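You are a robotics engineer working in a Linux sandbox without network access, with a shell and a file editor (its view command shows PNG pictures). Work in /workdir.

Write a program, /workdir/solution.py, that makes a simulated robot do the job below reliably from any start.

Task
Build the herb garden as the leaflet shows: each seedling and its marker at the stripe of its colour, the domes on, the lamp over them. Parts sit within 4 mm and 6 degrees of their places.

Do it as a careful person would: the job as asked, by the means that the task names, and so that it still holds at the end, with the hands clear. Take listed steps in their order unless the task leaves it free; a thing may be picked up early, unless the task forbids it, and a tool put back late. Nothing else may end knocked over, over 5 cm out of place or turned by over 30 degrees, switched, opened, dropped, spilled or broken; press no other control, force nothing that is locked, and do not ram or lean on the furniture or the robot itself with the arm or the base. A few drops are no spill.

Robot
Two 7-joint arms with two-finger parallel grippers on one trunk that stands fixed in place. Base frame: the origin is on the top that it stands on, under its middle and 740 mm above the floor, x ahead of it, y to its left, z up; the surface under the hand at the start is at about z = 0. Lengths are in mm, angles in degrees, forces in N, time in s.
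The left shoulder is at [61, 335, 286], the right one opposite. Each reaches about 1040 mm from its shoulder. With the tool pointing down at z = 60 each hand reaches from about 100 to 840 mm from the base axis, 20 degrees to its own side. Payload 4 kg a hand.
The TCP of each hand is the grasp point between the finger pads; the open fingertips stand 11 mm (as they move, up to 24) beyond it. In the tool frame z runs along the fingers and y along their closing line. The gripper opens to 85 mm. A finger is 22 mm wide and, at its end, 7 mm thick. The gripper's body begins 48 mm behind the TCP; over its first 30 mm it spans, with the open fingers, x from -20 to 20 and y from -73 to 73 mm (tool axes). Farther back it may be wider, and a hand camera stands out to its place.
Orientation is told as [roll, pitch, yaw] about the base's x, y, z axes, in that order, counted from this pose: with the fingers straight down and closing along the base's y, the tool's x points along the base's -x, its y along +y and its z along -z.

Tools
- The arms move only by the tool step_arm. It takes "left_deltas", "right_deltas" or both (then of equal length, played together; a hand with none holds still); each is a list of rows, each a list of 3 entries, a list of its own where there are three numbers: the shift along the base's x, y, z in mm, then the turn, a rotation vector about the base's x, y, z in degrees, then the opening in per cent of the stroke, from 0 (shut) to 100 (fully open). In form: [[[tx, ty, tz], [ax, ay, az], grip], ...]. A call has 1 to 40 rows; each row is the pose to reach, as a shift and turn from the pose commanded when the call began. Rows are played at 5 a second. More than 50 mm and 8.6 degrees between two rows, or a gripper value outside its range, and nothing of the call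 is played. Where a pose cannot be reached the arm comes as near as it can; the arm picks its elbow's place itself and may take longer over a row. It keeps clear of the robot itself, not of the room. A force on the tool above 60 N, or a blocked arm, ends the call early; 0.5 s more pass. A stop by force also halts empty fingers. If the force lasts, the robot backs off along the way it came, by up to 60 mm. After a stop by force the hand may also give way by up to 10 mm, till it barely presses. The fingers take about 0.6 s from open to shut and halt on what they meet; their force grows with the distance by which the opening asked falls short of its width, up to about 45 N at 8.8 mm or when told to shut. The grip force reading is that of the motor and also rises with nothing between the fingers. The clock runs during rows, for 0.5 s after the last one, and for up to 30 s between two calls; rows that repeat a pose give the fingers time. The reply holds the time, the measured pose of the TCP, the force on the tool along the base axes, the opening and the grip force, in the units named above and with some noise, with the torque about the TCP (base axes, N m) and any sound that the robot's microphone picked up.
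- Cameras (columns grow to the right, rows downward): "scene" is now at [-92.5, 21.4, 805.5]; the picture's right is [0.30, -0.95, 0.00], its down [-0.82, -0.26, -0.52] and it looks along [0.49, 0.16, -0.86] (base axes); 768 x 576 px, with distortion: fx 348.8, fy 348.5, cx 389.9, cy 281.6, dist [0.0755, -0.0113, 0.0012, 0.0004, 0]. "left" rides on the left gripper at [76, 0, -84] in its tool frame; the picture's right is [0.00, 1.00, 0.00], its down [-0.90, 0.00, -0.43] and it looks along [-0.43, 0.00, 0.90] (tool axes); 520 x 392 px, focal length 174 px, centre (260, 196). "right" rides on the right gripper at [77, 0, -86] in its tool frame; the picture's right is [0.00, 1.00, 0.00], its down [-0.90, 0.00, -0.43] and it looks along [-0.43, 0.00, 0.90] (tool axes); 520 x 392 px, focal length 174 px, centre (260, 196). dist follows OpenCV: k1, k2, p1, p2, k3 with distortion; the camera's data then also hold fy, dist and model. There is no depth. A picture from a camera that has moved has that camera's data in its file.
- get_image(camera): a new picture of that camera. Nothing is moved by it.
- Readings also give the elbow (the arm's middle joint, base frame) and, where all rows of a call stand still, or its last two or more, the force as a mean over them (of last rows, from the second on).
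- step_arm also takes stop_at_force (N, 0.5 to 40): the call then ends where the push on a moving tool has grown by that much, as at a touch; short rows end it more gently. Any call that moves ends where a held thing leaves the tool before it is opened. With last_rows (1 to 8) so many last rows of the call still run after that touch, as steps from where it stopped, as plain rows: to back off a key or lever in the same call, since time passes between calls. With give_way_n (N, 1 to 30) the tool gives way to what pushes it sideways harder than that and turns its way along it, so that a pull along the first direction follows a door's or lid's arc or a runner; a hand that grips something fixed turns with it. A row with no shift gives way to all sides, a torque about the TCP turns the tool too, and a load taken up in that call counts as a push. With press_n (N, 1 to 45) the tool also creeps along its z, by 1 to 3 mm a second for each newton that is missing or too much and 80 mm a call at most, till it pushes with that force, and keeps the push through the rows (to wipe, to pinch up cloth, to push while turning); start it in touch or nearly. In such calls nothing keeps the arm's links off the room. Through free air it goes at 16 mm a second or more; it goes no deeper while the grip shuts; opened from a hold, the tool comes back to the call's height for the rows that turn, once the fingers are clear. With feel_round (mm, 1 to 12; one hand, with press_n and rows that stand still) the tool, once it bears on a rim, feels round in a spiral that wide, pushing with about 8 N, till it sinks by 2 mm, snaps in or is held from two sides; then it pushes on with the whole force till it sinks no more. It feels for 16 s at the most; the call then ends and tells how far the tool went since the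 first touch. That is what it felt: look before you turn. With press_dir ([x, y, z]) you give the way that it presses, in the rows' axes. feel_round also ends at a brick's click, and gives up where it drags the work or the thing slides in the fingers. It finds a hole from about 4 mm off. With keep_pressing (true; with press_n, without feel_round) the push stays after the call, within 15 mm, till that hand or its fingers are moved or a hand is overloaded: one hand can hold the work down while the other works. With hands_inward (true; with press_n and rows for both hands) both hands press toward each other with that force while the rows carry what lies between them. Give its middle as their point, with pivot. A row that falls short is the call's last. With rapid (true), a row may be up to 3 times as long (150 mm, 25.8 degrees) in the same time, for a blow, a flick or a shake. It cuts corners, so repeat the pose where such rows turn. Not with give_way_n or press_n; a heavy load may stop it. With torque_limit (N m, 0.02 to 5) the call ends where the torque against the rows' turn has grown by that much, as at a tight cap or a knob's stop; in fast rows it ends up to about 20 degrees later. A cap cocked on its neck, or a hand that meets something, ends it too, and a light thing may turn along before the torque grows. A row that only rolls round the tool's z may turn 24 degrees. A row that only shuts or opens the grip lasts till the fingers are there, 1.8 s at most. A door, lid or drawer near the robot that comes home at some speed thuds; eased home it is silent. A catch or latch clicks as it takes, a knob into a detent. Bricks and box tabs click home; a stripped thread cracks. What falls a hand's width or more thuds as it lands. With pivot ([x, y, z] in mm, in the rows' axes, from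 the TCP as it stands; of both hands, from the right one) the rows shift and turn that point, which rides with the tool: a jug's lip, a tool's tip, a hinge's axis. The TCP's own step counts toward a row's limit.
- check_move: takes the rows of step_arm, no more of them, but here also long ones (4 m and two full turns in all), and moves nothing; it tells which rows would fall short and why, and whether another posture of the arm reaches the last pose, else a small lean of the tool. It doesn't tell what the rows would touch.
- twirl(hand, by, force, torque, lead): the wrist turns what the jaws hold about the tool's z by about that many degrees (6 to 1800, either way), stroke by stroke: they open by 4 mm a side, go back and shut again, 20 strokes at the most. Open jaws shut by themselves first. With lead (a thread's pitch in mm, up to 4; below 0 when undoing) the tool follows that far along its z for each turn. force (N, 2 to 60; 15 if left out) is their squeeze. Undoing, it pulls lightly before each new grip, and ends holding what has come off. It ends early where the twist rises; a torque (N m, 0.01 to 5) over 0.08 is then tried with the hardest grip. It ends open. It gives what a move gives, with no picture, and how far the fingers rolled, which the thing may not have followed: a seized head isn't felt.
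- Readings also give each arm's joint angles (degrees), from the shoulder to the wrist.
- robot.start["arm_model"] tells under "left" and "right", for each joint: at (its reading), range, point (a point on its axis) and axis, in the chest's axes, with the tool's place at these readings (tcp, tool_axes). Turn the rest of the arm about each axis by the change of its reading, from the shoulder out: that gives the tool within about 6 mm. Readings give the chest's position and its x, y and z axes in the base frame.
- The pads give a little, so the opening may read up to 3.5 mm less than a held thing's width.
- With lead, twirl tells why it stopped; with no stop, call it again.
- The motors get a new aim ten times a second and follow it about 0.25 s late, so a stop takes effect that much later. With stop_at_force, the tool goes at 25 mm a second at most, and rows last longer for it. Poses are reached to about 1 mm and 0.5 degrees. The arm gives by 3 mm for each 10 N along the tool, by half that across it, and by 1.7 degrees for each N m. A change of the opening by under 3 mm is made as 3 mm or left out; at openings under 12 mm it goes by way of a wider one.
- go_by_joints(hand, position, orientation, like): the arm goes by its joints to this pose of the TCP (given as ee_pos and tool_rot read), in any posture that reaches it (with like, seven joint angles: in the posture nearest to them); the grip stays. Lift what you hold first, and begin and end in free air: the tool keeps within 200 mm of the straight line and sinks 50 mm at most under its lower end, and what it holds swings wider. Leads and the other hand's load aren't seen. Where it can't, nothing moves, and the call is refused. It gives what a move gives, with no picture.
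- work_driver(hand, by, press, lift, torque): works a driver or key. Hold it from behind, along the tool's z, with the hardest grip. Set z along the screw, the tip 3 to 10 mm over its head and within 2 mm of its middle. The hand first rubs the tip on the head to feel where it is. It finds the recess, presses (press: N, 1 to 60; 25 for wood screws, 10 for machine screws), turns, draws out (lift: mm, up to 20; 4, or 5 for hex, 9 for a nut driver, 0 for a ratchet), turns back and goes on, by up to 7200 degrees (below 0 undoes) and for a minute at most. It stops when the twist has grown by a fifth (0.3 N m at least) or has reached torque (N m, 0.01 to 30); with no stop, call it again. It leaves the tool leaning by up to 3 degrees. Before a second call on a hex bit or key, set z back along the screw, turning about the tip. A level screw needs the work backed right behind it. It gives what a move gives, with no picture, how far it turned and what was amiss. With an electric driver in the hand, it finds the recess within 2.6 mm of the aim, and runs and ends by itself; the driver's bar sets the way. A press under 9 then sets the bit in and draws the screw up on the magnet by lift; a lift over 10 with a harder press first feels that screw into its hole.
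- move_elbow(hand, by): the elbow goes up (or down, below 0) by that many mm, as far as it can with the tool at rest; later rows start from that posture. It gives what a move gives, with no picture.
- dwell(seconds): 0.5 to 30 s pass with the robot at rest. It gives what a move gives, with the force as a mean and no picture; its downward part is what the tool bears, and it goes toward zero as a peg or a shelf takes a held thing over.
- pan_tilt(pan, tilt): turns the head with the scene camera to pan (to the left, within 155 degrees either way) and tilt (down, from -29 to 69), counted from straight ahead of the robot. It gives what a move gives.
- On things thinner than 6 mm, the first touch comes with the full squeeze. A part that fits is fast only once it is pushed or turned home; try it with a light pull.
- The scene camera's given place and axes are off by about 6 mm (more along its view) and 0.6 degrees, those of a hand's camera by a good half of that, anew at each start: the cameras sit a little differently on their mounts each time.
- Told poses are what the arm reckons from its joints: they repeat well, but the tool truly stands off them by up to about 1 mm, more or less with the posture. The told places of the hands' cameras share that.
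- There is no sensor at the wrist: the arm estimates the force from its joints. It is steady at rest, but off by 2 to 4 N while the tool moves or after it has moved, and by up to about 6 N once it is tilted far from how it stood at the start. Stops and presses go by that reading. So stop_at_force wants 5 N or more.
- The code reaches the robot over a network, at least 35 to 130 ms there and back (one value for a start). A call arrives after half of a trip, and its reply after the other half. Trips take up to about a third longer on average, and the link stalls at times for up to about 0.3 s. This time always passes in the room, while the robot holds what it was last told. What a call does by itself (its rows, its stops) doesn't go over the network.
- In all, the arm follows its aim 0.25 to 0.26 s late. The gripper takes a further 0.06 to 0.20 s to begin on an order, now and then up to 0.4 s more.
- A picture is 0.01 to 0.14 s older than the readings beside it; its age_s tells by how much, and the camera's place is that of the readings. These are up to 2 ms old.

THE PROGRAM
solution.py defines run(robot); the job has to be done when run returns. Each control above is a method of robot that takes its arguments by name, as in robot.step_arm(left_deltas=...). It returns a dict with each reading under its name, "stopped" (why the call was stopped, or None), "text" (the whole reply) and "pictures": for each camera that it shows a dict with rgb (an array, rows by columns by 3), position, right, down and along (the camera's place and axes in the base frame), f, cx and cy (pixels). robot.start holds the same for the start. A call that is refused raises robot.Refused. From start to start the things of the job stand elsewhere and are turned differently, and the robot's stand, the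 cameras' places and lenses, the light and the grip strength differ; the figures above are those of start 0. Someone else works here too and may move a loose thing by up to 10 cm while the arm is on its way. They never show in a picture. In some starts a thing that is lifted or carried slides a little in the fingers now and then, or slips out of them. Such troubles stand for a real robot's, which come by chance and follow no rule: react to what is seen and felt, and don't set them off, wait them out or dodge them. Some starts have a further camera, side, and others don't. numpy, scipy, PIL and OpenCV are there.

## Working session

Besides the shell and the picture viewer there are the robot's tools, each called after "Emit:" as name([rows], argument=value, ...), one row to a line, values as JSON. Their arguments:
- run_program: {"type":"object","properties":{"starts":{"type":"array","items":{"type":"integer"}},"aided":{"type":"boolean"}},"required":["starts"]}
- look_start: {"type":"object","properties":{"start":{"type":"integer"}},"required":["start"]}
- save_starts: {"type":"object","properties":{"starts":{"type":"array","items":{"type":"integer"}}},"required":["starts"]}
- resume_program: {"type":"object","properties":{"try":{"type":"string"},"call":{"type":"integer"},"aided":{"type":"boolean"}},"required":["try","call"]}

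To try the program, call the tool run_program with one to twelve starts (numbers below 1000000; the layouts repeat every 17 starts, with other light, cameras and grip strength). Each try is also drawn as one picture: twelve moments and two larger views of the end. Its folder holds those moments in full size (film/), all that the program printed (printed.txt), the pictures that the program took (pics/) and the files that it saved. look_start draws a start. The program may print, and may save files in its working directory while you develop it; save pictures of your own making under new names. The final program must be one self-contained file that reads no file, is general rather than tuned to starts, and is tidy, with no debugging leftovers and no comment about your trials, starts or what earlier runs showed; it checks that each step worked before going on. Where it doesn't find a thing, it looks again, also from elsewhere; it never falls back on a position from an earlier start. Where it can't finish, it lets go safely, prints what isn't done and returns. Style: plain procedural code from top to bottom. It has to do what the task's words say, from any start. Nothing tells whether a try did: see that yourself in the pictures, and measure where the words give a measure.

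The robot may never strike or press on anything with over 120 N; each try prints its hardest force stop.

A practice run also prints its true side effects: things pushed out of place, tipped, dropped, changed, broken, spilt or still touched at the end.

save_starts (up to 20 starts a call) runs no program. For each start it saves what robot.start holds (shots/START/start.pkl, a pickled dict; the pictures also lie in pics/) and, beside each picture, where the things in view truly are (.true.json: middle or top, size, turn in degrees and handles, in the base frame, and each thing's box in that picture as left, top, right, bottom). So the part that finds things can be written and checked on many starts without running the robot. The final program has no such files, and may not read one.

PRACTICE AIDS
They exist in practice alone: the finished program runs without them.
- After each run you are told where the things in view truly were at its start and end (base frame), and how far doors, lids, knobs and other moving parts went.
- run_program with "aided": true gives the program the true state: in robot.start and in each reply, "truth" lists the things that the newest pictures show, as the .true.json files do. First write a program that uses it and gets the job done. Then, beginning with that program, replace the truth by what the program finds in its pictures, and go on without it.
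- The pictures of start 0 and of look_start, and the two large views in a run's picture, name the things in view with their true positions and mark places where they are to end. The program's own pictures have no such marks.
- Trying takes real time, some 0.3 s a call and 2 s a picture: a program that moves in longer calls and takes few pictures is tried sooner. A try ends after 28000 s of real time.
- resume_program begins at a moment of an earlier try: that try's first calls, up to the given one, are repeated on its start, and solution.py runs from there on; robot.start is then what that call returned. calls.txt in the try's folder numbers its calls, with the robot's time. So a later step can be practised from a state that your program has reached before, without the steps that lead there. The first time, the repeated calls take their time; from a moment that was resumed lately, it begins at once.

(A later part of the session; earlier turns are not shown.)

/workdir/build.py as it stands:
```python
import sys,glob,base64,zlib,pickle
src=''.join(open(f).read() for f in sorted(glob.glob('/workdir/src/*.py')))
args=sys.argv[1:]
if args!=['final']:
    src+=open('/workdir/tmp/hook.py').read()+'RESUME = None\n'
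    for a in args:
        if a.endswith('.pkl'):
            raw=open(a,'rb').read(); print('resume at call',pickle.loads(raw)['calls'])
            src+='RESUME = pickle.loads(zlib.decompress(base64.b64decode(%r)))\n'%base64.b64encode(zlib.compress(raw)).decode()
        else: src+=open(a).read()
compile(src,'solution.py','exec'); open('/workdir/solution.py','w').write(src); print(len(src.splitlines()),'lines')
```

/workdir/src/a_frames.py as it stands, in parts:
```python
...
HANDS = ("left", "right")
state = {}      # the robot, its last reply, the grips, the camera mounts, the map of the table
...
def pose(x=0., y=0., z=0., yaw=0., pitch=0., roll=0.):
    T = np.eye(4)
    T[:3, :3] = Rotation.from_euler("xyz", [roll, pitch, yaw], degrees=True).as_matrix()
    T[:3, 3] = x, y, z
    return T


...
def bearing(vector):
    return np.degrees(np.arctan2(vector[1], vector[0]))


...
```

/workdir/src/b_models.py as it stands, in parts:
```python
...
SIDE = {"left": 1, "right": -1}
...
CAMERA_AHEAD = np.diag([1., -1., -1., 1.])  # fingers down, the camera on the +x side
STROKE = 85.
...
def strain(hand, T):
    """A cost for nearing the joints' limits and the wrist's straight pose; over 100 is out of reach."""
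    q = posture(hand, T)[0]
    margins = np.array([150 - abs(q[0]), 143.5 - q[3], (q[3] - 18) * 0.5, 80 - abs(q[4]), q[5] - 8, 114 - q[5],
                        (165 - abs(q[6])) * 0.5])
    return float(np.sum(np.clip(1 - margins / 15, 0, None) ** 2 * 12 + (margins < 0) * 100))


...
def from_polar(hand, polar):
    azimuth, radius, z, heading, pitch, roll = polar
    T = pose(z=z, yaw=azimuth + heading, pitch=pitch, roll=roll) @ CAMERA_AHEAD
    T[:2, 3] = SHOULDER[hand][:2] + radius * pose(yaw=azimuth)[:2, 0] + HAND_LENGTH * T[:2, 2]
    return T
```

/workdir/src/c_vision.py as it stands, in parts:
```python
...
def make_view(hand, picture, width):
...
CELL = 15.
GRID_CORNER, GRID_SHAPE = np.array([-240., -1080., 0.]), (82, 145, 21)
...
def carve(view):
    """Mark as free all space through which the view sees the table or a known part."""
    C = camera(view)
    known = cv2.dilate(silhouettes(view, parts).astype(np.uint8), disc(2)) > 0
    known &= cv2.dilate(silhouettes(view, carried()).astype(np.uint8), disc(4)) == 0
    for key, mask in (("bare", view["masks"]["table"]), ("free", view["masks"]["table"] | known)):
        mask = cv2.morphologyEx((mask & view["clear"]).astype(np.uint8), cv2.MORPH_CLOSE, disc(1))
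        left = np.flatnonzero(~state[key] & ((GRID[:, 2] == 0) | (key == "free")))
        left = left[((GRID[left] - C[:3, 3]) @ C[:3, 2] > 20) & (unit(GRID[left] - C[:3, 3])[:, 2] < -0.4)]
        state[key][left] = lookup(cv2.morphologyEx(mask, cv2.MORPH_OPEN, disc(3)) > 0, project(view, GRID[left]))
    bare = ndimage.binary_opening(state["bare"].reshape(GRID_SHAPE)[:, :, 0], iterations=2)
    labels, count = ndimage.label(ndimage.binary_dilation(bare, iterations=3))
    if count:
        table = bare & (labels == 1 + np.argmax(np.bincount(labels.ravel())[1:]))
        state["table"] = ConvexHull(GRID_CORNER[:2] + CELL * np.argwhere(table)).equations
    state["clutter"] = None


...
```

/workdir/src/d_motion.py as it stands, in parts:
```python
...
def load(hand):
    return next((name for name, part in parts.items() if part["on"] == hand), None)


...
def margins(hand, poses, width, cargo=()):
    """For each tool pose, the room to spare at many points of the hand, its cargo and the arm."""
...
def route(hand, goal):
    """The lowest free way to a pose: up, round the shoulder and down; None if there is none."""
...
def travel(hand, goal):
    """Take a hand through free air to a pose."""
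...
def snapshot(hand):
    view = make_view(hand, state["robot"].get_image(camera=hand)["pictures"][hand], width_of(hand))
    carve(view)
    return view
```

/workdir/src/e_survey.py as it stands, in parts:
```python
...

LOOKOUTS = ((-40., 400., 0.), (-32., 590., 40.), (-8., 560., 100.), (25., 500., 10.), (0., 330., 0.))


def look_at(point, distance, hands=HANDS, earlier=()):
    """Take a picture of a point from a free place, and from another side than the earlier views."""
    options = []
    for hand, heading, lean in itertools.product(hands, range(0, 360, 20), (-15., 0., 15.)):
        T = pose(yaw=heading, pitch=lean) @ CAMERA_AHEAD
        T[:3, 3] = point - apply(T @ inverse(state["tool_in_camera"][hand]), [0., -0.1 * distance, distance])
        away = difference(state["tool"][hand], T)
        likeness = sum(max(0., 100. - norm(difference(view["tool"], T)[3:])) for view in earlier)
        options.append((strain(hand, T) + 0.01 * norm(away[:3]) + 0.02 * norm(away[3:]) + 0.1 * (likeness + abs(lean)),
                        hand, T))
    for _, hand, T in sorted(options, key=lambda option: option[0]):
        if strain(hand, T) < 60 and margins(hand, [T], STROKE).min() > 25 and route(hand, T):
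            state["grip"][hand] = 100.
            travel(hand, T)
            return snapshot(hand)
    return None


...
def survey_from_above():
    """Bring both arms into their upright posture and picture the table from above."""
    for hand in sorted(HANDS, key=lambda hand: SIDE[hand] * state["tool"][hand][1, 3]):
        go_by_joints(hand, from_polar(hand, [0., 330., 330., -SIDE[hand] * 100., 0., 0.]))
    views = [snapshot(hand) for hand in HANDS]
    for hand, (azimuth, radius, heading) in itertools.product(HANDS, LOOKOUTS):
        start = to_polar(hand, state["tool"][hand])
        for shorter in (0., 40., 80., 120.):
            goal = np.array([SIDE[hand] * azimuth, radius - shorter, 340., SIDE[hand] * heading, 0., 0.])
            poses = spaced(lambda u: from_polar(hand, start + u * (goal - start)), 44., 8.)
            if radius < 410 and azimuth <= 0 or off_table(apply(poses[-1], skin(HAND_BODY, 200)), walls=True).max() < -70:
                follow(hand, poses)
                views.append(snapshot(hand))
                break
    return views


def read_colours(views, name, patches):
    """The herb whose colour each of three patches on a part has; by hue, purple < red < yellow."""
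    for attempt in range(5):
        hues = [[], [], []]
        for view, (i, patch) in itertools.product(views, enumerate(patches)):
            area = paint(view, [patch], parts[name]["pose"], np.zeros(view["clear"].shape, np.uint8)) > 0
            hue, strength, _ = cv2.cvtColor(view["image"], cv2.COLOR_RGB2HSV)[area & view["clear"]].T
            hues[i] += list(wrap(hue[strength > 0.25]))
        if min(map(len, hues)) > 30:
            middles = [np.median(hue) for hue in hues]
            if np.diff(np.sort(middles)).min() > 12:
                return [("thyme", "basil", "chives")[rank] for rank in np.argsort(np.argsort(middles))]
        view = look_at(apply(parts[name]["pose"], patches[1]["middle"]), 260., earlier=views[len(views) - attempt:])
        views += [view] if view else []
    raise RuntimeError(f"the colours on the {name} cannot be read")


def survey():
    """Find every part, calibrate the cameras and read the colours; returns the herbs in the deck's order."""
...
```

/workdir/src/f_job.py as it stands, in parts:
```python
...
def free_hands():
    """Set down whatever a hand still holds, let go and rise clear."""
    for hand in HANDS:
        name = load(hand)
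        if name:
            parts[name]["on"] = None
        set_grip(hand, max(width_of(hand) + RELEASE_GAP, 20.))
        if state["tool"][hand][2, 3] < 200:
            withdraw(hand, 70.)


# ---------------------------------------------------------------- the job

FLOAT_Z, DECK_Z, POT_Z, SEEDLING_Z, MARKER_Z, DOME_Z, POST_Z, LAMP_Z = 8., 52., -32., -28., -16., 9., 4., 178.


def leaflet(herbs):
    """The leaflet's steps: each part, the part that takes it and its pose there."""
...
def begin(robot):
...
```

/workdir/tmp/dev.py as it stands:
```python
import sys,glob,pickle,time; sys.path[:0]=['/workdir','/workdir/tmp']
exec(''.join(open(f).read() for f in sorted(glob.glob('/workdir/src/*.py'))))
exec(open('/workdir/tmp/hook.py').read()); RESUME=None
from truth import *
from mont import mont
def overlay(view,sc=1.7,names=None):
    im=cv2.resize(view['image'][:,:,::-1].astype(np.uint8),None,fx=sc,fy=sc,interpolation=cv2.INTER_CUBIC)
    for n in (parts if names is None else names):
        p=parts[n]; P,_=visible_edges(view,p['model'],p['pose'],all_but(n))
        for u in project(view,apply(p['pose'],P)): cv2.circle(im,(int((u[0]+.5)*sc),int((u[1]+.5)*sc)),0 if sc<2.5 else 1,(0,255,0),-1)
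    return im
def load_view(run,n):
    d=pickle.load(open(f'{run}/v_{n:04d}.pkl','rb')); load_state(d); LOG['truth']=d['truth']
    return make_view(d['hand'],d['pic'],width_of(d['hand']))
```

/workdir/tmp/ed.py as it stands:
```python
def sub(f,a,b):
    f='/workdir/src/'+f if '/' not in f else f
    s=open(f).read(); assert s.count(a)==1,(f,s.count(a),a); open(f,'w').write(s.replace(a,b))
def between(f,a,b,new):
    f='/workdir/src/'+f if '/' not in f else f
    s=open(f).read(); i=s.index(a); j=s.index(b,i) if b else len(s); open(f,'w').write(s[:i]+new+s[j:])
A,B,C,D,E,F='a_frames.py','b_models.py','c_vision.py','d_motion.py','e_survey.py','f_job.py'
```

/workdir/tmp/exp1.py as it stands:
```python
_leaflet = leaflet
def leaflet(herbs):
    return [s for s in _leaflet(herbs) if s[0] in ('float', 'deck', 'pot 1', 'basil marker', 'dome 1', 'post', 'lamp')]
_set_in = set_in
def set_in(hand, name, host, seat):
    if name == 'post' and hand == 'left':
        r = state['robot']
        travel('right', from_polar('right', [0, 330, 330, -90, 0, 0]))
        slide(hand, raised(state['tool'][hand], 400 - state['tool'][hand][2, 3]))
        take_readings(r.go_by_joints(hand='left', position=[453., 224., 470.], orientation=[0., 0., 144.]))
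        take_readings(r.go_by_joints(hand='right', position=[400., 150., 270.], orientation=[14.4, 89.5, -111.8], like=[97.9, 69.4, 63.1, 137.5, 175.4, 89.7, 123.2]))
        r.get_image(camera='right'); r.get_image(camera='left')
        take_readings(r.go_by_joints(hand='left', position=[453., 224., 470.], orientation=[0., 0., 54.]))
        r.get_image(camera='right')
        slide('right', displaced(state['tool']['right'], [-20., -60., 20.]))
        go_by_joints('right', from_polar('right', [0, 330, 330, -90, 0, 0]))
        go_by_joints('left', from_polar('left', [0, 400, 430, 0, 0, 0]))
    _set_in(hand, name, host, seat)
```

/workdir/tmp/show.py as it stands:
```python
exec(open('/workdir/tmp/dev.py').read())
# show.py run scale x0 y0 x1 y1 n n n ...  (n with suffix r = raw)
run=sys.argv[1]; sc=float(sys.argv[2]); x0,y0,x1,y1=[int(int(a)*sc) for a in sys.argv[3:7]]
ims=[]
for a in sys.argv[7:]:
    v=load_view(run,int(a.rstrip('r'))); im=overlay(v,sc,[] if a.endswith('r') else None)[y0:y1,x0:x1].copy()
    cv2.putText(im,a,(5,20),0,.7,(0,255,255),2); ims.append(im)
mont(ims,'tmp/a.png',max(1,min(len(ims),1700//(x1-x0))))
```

View /workdir/tmp/map.png

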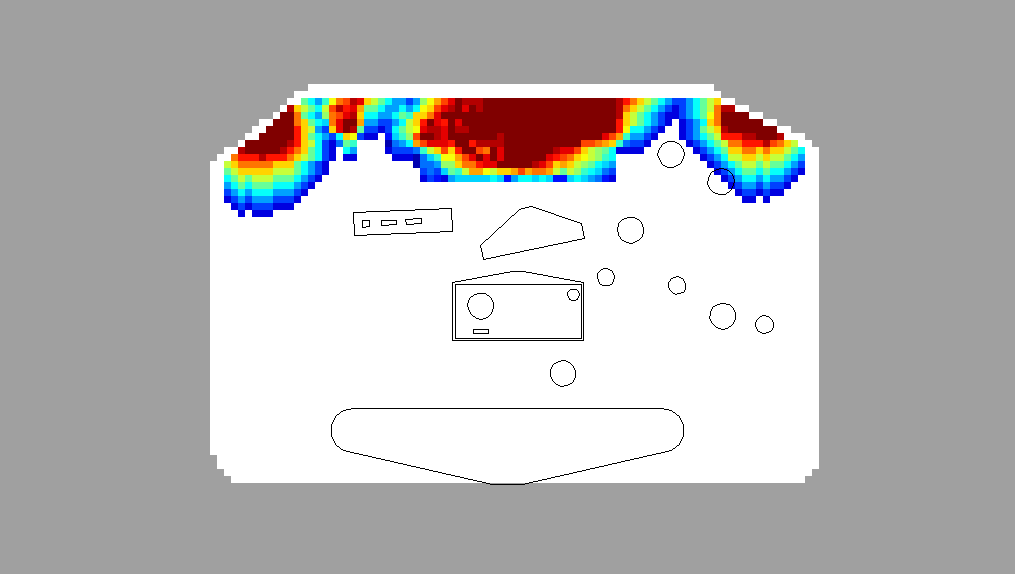

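```bash
cd /workdir && python3 - <<'EOF'
exec(open('tmp/ed.py').read())
sub(C,'''        state["table"] = ConvexHull(GRID_CORNER[:2] + CELL * np.argwhere(table)).equations
''','''        seen = (GRID_CORNER[:2] + CELL * np.argwhere(table)).astype(np.float32)
        state["table"] = ConvexHull(cv2.boxPoints(cv2.minAreaRect(seen))).equations
''')
between(E,'LOOKOUTS =','def look_at(','')
between(E,'    for hand, (azimuth, radius, heading) in itertools.product(HANDS, LOOKOUTS)','def read_colours(','''    for hand in HANDS:
        travel(hand, from_polar(hand, [-SIDE[hand] * 40., 400., 340., 0., 0., 0.]))
        views.append(snapshot(hand))
        for y in (60., 280., 500., 720.):
            row = (pose(x, SIDE[hand] * y, 340.) @ CAMERA_AHEAD for x in np.arange(640., 380., -20.))
            lookout = next((T for T in row if strain(hand, T) < 6 and margins(hand, [T], STROKE).min() > 25), None)
            if lookout is not None and route(hand, lookout):
                travel(hand, lookout)
                views.append(snapshot(hand))
        travel(hand, from_polar(hand, [0., 330., 340., 0., 0., 0.]))
        views.append(snapshot(hand))
    return views


''')
EOF
cat > tmp/t6.py <<'EOF'
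exec(open('/workdir/tmp/dev.py').read())
class R: pass
for s in (0,3,5):
    d=pickle.load(open(f'runs/008_start{s}/survey.pkl','rb')); r=R(); r.start=dict(d['start'],pictures=d['pics']); begin(r)
    for i,v in enumerate(d['views']):
        carve(make_view(v['hand'],v['pic'],v['width']))
        if i in (1,2,len(d['views'])-1): print(s,i,sorted((round(bearing(e),1),round(-e[2])) for e in state['table']))
    for hand in HANDS:
        for y in (60,280,500,720):
            row = (pose(x, SIDE[hand] * y, 340.) @ CAMERA_AHEAD for x in np.arange(640., 380., -20.))
            T = next((T for T in row if strain(hand, T) < 6 and margins(hand, [T], STROKE).min() > 25), None)
            print(None if T is None else T[:2,3],end=' ')
    print()
EOF
python3 tmp/t6.py
```

```text
0 1 [(np.float64(-90.0), 420), (np.float64(-0.0), 780), (np.float64(90.0), 825), (np.float64(180.0), 45)]
0 2 [(np.float64(-90.0), 420), (np.float64(-0.0), 780), (np.float64(90.0), 825), (np.float64(180.0), 45)]
0 8 [(np.float64(-90.0), 465), (np.float64(-0.0), 795), (np.float64(90.0), 825), (np.float64(180.0), 45)]
[540.  60.] [520. 280.] [540. 500.] [480. 720.] [540. -60.] [ 560. -280.] None None 
3 1 [(np.float64(-90.0), 405), (np.float64(-0.0), 720), (np.float64(90.0), 420), (np.float64(180.0), 45)]
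3 2 [(np.float64(-90.0), 405), (np.float64(-0.0), 795), (np.float64(90.0), 420), (np.float64(180.0), 45)]
3 8 [(np.float64(-90.0), 870), (np.float64(-0.0), 795), (np.float64(90.0), 420), (np.float64(180.0), 45)]
[540.  60.] [560. 280.] None None [540. -60.] [ 520. -280.] [ 540. -500.] None 
5 1 [(np.float64(-179.0), 141), (np.float64(-89.0), 408), (np.float64(1.0), 709), (np.float64(91.0), 622)]
5 2 [(np.float64(-178.4), 149), (np.float64(-88.4), 409), (np.float64(1.6), 711), (np.float64(91.6), 618)]
5 11 [(np.float64(-180.0), 150), (np.float64(-90.0), 660), (np.float64(-0.0), 810), (np.float64(90.0), 630)]
[460.  60.] [540. 280.] [460. 500.] None [460. -60.] [ 480. -280.] [ 480. -500.] None 
```

```bash
cd /workdir && sed -i 's/pose(x, SIDE\[hand\] \* y, 340.)/pose(x, SIDE[hand] * y, 355.)/' src/e_survey.py tmp/t6.py && python3 tmp/t6.py | grep -v float64 && python3 build.py tmp/exp1.py
```

```text
[580.  60.] [640. 280.] [620. 500.] [500. 720.] [580. -60.] [ 640. -280.] None None 
[580.  60.] [640. 280.] None None [580. -60.] [ 640. -280.] [ 620. -500.] [ 500. -720.] 
[580.  60.] [640. 280.] [620. 500.] None [580. -60.] [ 640. -280.] [ 620. -500.] None 
1548 lines
```

Emit:
run_program(starts=[21,18], aided=true)

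```text
start 21: the program ran to its end; ended at 426 s after 216 calls; force stops 0; side effects: hg dome0 is still touched; picture: runs/014_start21/film.png
truly, at the start (base frame, mm): herb garden tank middle [327.0, -23.0, 31.0], turned -90.0 degrees; water level float middle [159.0, 59.0, 37.0], turned -168.0 degrees; planting deck middle [301.0, 350.0, 11.0], turned 109.0 degrees; wick pot middle [184.0, -118.0, 26.0], turned -97.0 degrees; basil seedling middle [371.0, -363.0, 40.0], turned 142.0 degrees; basil marker middle [511.0, 150.0, 33.0], turned -88.0 degrees; seedling dome middle [490.0, -263.0, 30.0], turned -100.0 degrees; wick pot middle [270.0, -287.0, 26.0], turned -116.0 degrees; thyme seedling middle [287.0, -550.0, 40.0], turned 92.0 degrees; thyme marker middle [507.0, 254.0, 33.0], turned -88.0 degrees; seedling dome middle [651.0, -350.0, 30.0], turned 3.0 degrees; wick pot middle [306.0, -461.0, 26.0], turned 48.0 degrees; chives seedling middle [389.0, -211.0, 40.0], turned 180.0 degrees; chives marker middle [509.0, 202.0, 33.0], turned -88.0 degrees; seedling dome middle [594.0, -457.0, 30.0], turned -10.0 degrees; lamp post middle [505.0, 304.0, 101.0], turned -88.0 degrees
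truly, at the end (base frame, mm): herb garden tank middle [327.0, -22.0, 31.0], turned -90.0 degrees; water level float middle [350.0, -141.0, 45.0], turned 153.0 degrees; planting deck middle [316.0, -21.0, 63.0], turned -90.0 degrees; wick pot middle [184.0, -118.0, 26.0], turned -97.0 degrees; basil seedling middle [371.0, -363.0, 40.0], turned 142.0 degrees; basil marker middle [273.0, 59.0, 61.0], turned -90.0 degrees; seedling dome middle [321.0, 61.0, 144.0], turned -48.0 degrees; wick pot middle [328.0, 59.0, 46.0], turned -85.0 degrees; thyme seedling middle [287.0, -550.0, 40.0], turned 92.0 degrees; thyme marker middle [507.0, 254.0, 33.0], turned -88.0 degrees; seedling dome middle [651.0, -350.0, 30.0], turned 3.0 degrees; wick pot middle [306.0, -461.0, 26.0], turned 48.0 degrees; chives seedling middle [389.0, -211.0, 40.0], turned 180.0 degrees; chives marker middle [509.0, 202.0, 33.0], turned -88.0 degrees; seedling dome middle [594.0, -457.0, 30.0], turned -10.0 degrees; lamp post middle [505.0, 304.0, 101.0], turned -88.0 degrees
5, 0.0, 0.1, -0.0, -0.2, 0.0]
    rec deck sp3.0 m0.87 s0.87 n275 d[0.0, 0.0, 0.1, -0.0, 0.0, -0.0]
  #206 step r t401 n2 [325.2, 58.0, 154.7] [-0.8, 1.8, -31.0] F[0.2, 1.2, 1.7] w51.9 q[39, 34, -23, 93, 13, 57, 83] 
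  #207 step r t406 n23 [325.7, 58.1, 113.6] [-0.8, 1.8, -31.0] F[-0.7, -0.6, 3.2] w51.9 q[40, 37, -22, 96, 15, 51, 81] stopped in row 19 (right hand): the force on the tool changed by as much as was asked; the commanded pose now lies on the row's line, as far along as the tool got
   depth 17 [ 0.2 -2.1  6.3 -0.1 -0.3 -0.2]
  #208 step r t409 n11 [325.3, 58.3, 155.2] [-0.8, 1.8, -31.0] F[1.4, 0.5, 1.0] w51.9 q[39, 34, -24, 93, 13, 57, 82] 
  #209 picture right
    rec dome 1 sp1.0 m0.79 s0.79 n47 d[-0.1, 0.1, 0.2, 0.1, 0.1, -0.0]
    rec dome 1 sp5.0 m0.79 s0.79 n47 d[-0.1, 0.1, 0.3, 0.1, 0.1, -0.0]
    rec dome 1 sp6.0 m0.76 s0.76 n47 d[-0.3, 0.3, -0.3, 1.1, 1.8, -0.0]
    rec deck sp3.0 m0.89 s0.89 n276 d[-0.1, -0.1, -0.1, 0.0, -0.0, 0.0]
  #210 step r t410 n2 [327.2, 61.0, 153.7] [-0.8, 1.8, -31.0] F[0.9, -0.4, 1.4] w51.9 q[39, 34, -24, 93, 13, 57, 82] 
  #211 step r t414 n22 [327.2, 61.6, 113.3] [-1.0, 2.2, -30.5] F[-0.3, 0.2, 2.9] w51.9 q[40, 38, -23, 95, 15, 52, 82] stopped in row 19 (right hand): the force on the tool changed by as much as was asked; the commanded pose now lies on the row's line, as far along as the tool got
   depth 18 [ 1.2  1.7  6.3 -0.1  0.3  0.3]
  #212 step r t417 n11 [327.5, 61.6, 154.8] [-1.0, 2.2, -30.5] F[1.2, 0.8, -0.3] w51.9 q[39, 34, -24, 92, 13, 58, 83] 
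  #213 picture right
    rec dome 1 sp1.0 m0.68 s0.68 n47 d[-0.2, 0.2, -0.1, 0.0, 0.1, 0.0]
    rec dome 1 sp5.0 m0.68 s0.68 n47 d[-0.2, 0.3, -0.0, 0.0, 0.1, 0.0]
    rec dome 1 sp6.0 m0.69 s0.69 n47 d[-0.2, 0.3, -0.2, 0.3, 0.5, -0.0]
    rec deck sp3.0 m0.89 s0.89 n278 d[0.2, 0.0, 0.1, 0.0, 0.0, 0.0]
  #214 step r t418 n2 [324.2, 59.9, 154.0] [-0.8, 1.8, -31.0] F[1.7, 1.8, 1.5] w51.9 q[39, 34, -24, 93, 14, 57, 82] 
  #215 step r t423 n22 [323.8, 59.1, 113.4] [-0.8, 1.8, -31.0] F[0.1, 0.9, 3.0] w51.9 q[40, 37, -23, 96, 16, 51, 80] stopped in row 18 (right hand): the force on the tool changed by as much as was asked; the commanded pose now lies on the row's line, as far along as the tool got
   depth 19 [-2.1 -0.9  6.2 -0.1 -0.1 -0.2]
  #216 step r t426 n11 [323.6, 59.9, 155.6] [-0.8, 1.8, -31.0] F[-0.8, -0.4, -0.4] w51.9 q[39, 34, -25, 93, 14, 57, 82] 
dome 1: it does not go into its place
Not done: the dome 1 and all steps after it.
== end t 426 wall 868

start 18: the program ran to its end; ended at 113 s after 48 calls; force stops 0; side effects: none; picture: runs/014_start18/film.png
truly, at the start (base frame, mm): herb garden tank middle [264.0, -56.0, 31.0], turned -104.0 degrees; water level float middle [487.0, 355.0, 37.0], turned 94.0 degrees; planting deck middle [200.0, 274.0, 11.0], turned -96.0 degrees; wick pot middle [215.0, -367.0, 26.0], turned -67.0 degrees; basil seedling middle [285.0, -283.0, 40.0], turned -118.0 degrees; basil marker middle [353.0, 212.0, 33.0], turned -117.0 degrees; seedling dome middle [456.0, -214.0, 30.0], turned -97.0 degrees; wick pot middle [586.0, -346.0, 26.0], turned 109.0 degrees; thyme seedling middle [328.0, -396.0, 40.0], turned -28.0 degrees; thyme marker middle [401.0, 305.0, 33.0], turned -117.0 degrees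; seedling dome middle [438.0, -328.0, 30.0], turned -83.0 degrees; wick pot middle [554.0, -464.0, 26.0], turned 124.0 degrees; chives seedling middle [353.0, -274.0, 40.0], turned -18.0 degrees; chives marker middle [377.0, 259.0, 33.0], turned -117.0 degrees; seedling dome middle [312.0, -522.0, 30.0], turned -121.0 degrees; lamp post middle [423.0, 349.0, 101.0], turned -117.0 degrees
truly, at the end (base frame, mm): herb garden tank middle [264.0, -56.0, 31.0], turned -104.0 degrees; water level float middle [487.0, 355.0, 37.0], turned 94.0 degrees; planting deck middle [200.0, 274.0, 11.0], turned -96.0 degrees; wick pot middle [215.0, -367.0, 26.0], turned -67.0 degrees; basil seedling middle [285.0, -283.0, 40.0], turned -118.0 degrees; basil marker middle [353.0, 212.0, 33.0], turned -117.0 degrees; seedling dome middle [456.0, -214.0, 30.0], turned -97.0 degrees; wick pot middle [586.0, -346.0, 26.0], turned 109.0 degrees; thyme seedling middle [328.0, -396.0, 40.0], turned -28.0 degrees; thyme marker middle [401.0, 305.0, 33.0], turned -117.0 degrees; seedling dome middle [438.0, -328.0, 30.0], turned -83.0 degrees; wick pot middle [554.0, -464.0, 26.0], turned 124.0 degrees; chives seedling middle [353.0, -274.0, 40.0], turned -18.0 degrees; chives marker middle [377.0, 259.0, 33.0], turned -117.0 degrees; seedling dome middle [312.0, -522.0, 30.0], turned -121.0 degrees; lamp post middle [423.0, 349.0, 101.0], turned -117.0 degrees
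0, -2.6, -0.5] w85.3 q[54, 6, -2, 105, 0, 69, 44] 
  #38 step r t91 n18 [243.6, -55.4, 190.8] [-0.2, 0.2, 19.9] F[0.5, -1.0, 0.1] w85.3 q[49, 12, -8, 117, 2, 51, 141] 
  #39 picture right
    mounts [[1.07, 0.94, 0.73, 0.47, -0.23, -0.21], [1.97, -0.29, 4.54, 0.16, 0.42, -0.11]] {'robot': ([0.0, 0.0], 0.0, 0), 'tank': ([251.6, -53.0], -104.5, 16), 'deck': ([199.9, 274.6], -95.9, 15), 'full rack': ([376.5, 259.2], -117.1, 13), 'lamp': ([404.5, -4.2], -90.3, 15), 'pot 1': ([554.1, -463.2], 1.5, 7), 'pot 2': ([215.2, -366.3], 9.9, 12), 'pot 3': ([586.1, -344.7], -0.5, 8), 'dome 1': ([455.5, -214.0], -53.4, 12), 'dome 2': ([438.1, -327.3], 34.1, 8), 'dome 3': ([312.2, -521.9], 39.6, 6), 'float': ([486.6, 355.6], -13.8, 7), 'basil seedling': ([285.3, -283.0], -6.2, 12), 'thyme seedling': ([328.2, -395.7], 6.7, 10), 'chives seedling': ([353.0, -273.2], -9.4, 12)}
== float call 39 t 91 wall 165
    grasp float left [-4.0, 487.0, 87.0, -40.0, 15.0, 0.0] at [2.0, -1.0, 86.0] 0.5s
float: no free way for the left hand
  #40 step l t102 n2 [379.8, 330.0, 330.2] [-0.1, 0.0, 89.8] F[-0.2, 0.0, 0.5] w85.3 q[10, 1, 10, 101, 0, 78, 91] 
  #41 step r t103 n2 [243.6, -55.5, 191.2] [-0.1, 0.2, 19.9] F[0.4, -1.3, -0.3] w85.3 q[49, 12, -8, 117, 2, 51, 141] 
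  #42 step r t105 n7 [244.2, -55.1, 260.4] [-0.1, 0.1, 19.9] F[0.2, -2.0, 0.1] w85.3 q[48, 7, -9, 108, 1, 65, 143] 
    grasp float left [-4.0, 487.0, 87.0, -40.0, 15.0, 0.0] at [2.0, -1.0, 86.0] 0.5s
float: no free way for the left hand
  #43 step l t106 n2 [379.8, 330.0, 330.2] [-0.1, 0.0, 89.8] F[-0.2, -0.1, 0.5] w85.3 q[10, 1, 10, 101, 0, 78, 91] 
  #44 step r t107 n2 [244.0, -55.0, 260.0] [-0.1, 0.2, 19.9] F[0.2, -2.1, 0.1] w85.3 q[48, 7, -9, 108, 1, 65, 142] 
    grasp float left [-4.0, 487.0, 87.0, -40.0, 15.0, 0.0] at [2.0, -1.0, 86.0] 0.5s
float: no free way for the left hand
  #45 step l t109 n2 [379.8, 330.0, 330.2] [-0.1, 0.0, 89.8] F[-0.4, -0.1, 0.3] w85.3 q[10, 1, 10, 101, 0, 78, 91] 
  #46 step r t110 n2 [244.0, -54.9, 260.0] [-0.1, 0.2, 19.9] F[0.1, -2.2, 0.2] w85.3 q[48, 7, -9, 108, 1, 65, 142] 
    grasp float left [-4.0, 487.0, 87.0, -40.0, 15.0, 0.0] at [2.0, -1.0, 86.0] 0.5s
float: no free way for the left hand
  #47 step l t112 n2 [379.8, 330.0, 330.2] [-0.1, 0.0, 89.8] F[-0.2, -0.1, 0.2] w85.3 q[10, 1, 10, 101, 0, 78, 91] 
  #48 step r t112 n2 [244.0, -54.9, 260.0] [-0.1, 0.2, 19.9] F[0.1, -2.1, 0.3] w85.3 q[48, 7, -9, 108, 1, 65, 142] 
Not done: the float and all steps after it.
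== end t 112 wall 191
```

```bash
cd /workdir; for r in runs/014*; do echo $r; grep -E "^==|depth|seated|grasp|^[a-zA-Z]" $r/printed.txt | cut -c1-150 | head -50; done
```

```text
runs/014_start18
== float call 39 t 91 wall 165
    grasp float left [-4.0, 487.0, 87.0, -40.0, 15.0, 0.0] at [2.0, -1.0, 86.0] 0.5s
float: no free way for the left hand
    grasp float left [-4.0, 487.0, 87.0, -40.0, 15.0, 0.0] at [2.0, -1.0, 86.0] 0.5s
float: no free way for the left hand
    grasp float left [-4.0, 487.0, 87.0, -40.0, 15.0, 0.0] at [2.0, -1.0, 86.0] 0.5s
float: no free way for the left hand
    grasp float left [-4.0, 487.0, 87.0, -40.0, 15.0, 0.0] at [2.0, -1.0, 86.0] 0.5s
float: no free way for the left hand
Not done: the float and all steps after it.
== end t 112 wall 191
runs/014_start21
== float call 41 t 96 wall 176
    grasp float right [76.0, 402.0, 84.0, 129.0, -0.0, -0.0] at [0.0, 0.0, 84.0] 0.4s
   depth 0 [-0.4 -0.3  0.6  0.   0.2  0. ]
   seated float 0.74 [-0.9  0.1 -0.3 -0.3 -1.4  0. ]
== deck call 59 t 130 wall 233
    grasp deck left [15.0, 352.0, 35.0, 3.0, 15.0, 0.0] at [40.0, -37.0, 34.0] 0.1s
   depth 0 [-0.4  0.8  0.4 -0.2 -0.3  0. ]
   seated deck 0.93 [ 0.2 -0.3  0.7 -0.   0.1  0.2]
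== pot 1 call 84 t 175 wall 318
    grasp pot 1 left [-71.0, 652.0, 64.0, -109.0, -0.0, -0.0] at [0.0, 0.0, 64.0] 0.4s
   depth 0 [-0.3  0.  -1.3  0.2  0.   0.2]
   seated pot 1 0.96 [-0.3 -0.1 -1.   0.2 -0.1  0. ]
== basil marker call 103 t 204 wall 376
    grasp basil marker left [-30.0, 525.0, 63.0, -58.0, 15.0, 0.0] at [3.0, 0.0, 55.0] 0.1s
   depth 0 [ 0.2 -0.4 -1.3 -0.1  0.1 -0.1]
   seated basil marker 0.95 [-0.2  0.2  0.7  1.4 -0.3  0.5]
== dome 1 call 123 t 233 wall 424
    grasp dome 1 right [9.0, 435.0, 41.0, 90.0, 0.0, -0.0] at [0.0, 0.0, 42.0] 0.2s
   depth 0 [-0.5  0.2  8.1 -0.1  0.1  0.2]
   depth 1 [ 0.1 -0.1  7.2 -0.1 -0.1 -0.2]
   depth 2 [ 0.3 -0.2  7.2  0.1  0.1  0.2]
   depth 3 [-0.8  0.3  7.1  0.2  0.2 -0.2]
   depth 4 [ 0.6 -1.   7.1 -0.1 -0.3 -0.1]
   depth 5 [ 0.4  1.3  6.8 -0.1  0.2 -0. ]
   depth 6 [-1.3 -0.8  6.8 -0.  -0.1 -0. ]
   depth 7 [ 1.1 -0.8  6.3  0.2  0.3  0. ]
   depth 8 [-0.6  1.   6.6 -0.2  0.   0. ]
   depth 9 [-0.2 -1.5  6.4  0.3 -0.1  0. ]
   depth 10 [ 1.7  1.4  6.4 -0.2  0.   0.1]
   depth 11 [-1.6  0.7  6.3 -0.  -0.   0.2]
   depth 12 [ 0.9 -1.3  6.5  0.  -0.3 -0.4]
   depth 13 [ 0.8  1.7  6.1  0.  -0.   0.2]
   depth 14 [-1.6 -0.5  6.4  0.2  0.3  0.2]
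   depth 15 [ 2.2 -0.6  6.  -0.3 -0.4 -0.3]
   depth 16 [-1.3  1.9  6.1  0.4  0.3  0.2]
   depth 17 [ 0.2 -2.1  6.3 -0.1 -0.3 -0.2]
   depth 18 [ 1.2  1.7  6.3 -0.1  0.3  0.3]
   depth 19 [-2.1 -0.9  6.2 -0.1 -0.1 -0.2]
dome 1: it does not go into its place
Not done: the dome 1 and all steps after it.
== end t 426 wall 868
```

```bash
cd /workdir && stat -c '%y %n' runs/014_start*/v_0003.pkl runs/014_start*/printed.txt; awk '/== dome 1/{f=1} f' runs/014_start21/printed.txt | head -32 | cut -c1-140; python3 tmp/show.py runs/014_start21 3 170 130 350 300 $(awk '/== dome 1/{f=1} f' runs/014_start21/printed.txt | grep picture | head -4 | tail -3 | sed 's/.*#\([0-9]*\).*/\1r \1/')
```

```text
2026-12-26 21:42:14.544398407 +0000 runs/014_start18/v_0003.pkl
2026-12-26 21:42:12.098132968 +0000 runs/014_start21/v_0003.pkl
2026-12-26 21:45:13.198045690 +0000 runs/014_start18/printed.txt
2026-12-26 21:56:28.671211146 +0000 runs/014_start21/printed.txt
== dome 1 call 123 t 233 wall 424
    grasp dome 1 right [9.0, 435.0, 41.0, 90.0, 0.0, -0.0] at [0.0, 0.0, 42.0] 0.2s
  #124 step r t238 n15 [488.4, -264.3, 127.4] [0.0, 0.1, -80.8] F[-0.5, 0.3, 0.9] w72.4 q[12, 29, 4, 104, -3, 47, 94] 
  #125 picture right
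    rec dome 1 sp3.0 m0.97 s0.97 n61 d[0.5, -0.6, -0.7, -0.0, -0.0, -0.0]
    rec chives seedling sp3.0 m0.94 s0.94 n113 d[0.3, -0.6, 0.2, 0.0, 0.0, -0.0]
    rec dome 1 sp3.0 m0.97 s0.97 n61 d[0.0, -0.1, -0.3, -0.0, -0.0, -0.0]
  #126 step r t239 n1 [489.3, -264.3, 127.4] [0.0, 0.1, -80.8] F[-0.9, 0.1, 1.0] w72.4 q[12, 29, 4, 104, -3, 47, 94] 
  #127 step r t243 n17 [490.4, -264.4, 44.6] [0.0, 0.1, -80.9] F[0.0, -0.3, 2.3] w72.4 q[11, 38, 4, 108, -5, 34, 95] 
  #128 picture right
    rec dome 1 sp3.0 m0.96 s0.96 n77 d[-0.3, -0.1, 0.6, 0.0, 0.0, -0.0]
  #129 step r t244 n2 [488.7, -265.3, 41.2] [-0.1, 0.1, -80.8] F[0.3, 0.2, 2.1] w72.4 q[11, 39, 4, 108, -5, 33, 95] 
  #130 step r t246 n2 [489.4, -264.9, 41.6] [0.0, 0.0, -80.8] F[-0.7, 0.1, 4.0] w51.9 q[11, 39, 4, 108, -5, 33, 95] 
  #131 step r t248 n6 [489.0, -265.1, 100.8] [0.0, 0.1, -80.8] F[0.3, 1.1, 1.3] w51.9 q[11, 32, 4, 106, -4, 42, 94] 
  #132 step l t252 n15 [380.1, 330.7, 329.7] [0.2, -0.2, 148.8] F[0.4, 0.4, 0.6] w14.1 q[33, 1, 35, 101, -1, 78, 33] 
  #133 step r t255 n14 [327.3, 57.6, 172.2] [0.0, -0.2, -29.9] F[1.0, -0.4, 0.9] w51.9 q[48, 30, -11, 93, 7, 57, 89] 
  #134 picture right
    rec dome 1 sp1.0 m0.54 s0.54 n49 d[-0.1, -0.6, -0.6, -0.2, -0.2, 0.0]
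    rec dome 1 sp5.0 m0.50 s0.50 n49 d[0.2, -0.7, -0.9, -0.2, -0.0, 0.0]
    rec dome 1 sp6.0 m0.67 s0.67 n48 d[0.4, -0.9, 0.4, -1.9, -3.0, -0.0]
    rec deck sp3.0 m0.89 s0.89 n290 d[1.0, -0.1, -0.1, -0.0, -0.0, 0.0]
  #135 step r t256 n1 [330.9, 57.4, 161.9] [0.4, 3.6, -29.9] F[-1.5, -0.8, 1.2] w51.9 q[44, 31, -13, 94, 4, 56, 93] 
  #136 step r t257 n2 [331.1, 57.2, 152.8] [0.3, 3.6, -29.8] F[-1.1, -0.9, 2.6] w51.9 q[44, 32, -13, 94, 4, 54, 93] 
  #137 picture right
    rec dome 1 sp1.0 m0.59 s0.59 n50 d[0.2, -0.4, -0.4, -0.2, 0.0, 0.0]
    rec dome 1 sp5.0 m0.75 s0.75 n49 d[2.8, -1.1, -2.6, 0.4, 0.2, -0.0]
    rec dome 1 sp6.0 m0.73 s0.73 n47 d[2.6, -1.1, -2.6, 0.4, 0.3, -0.0]
    rec deck sp3.0 m0.88 s0.88 n280 d[-0.3, 0.2, -0.0, -0.0, 0.0, -0.0]
  #138 step r t258 n2 [327.2, 58.8, 153.0] [-0.1, 3.4, -29.9] F[-0.3, -1.5, 1.3] w51.9 q[45, 32, -13, 94, 4, 55, 92] 
  #139 step r t263 n23 [326.9, 59.0, 113.9] [-0.1, 3.4, -29.9] F[-0.8, -0.1, 1.7] w51.9 q[45, 36, -13, 97, 5, 49, 91] stopped in row 19 (rig
   depth 0 [-0.5  0.2  8.1 -0.1  0.1  0.2]
  #140 step r t266 n10 [327.2, 58.8, 154.3] [-0.1, 3.4, -29.9] F[0.5, -0.6, -0.8] w51.9 q[44, 32, -14, 94, 5, 55, 92] 
```

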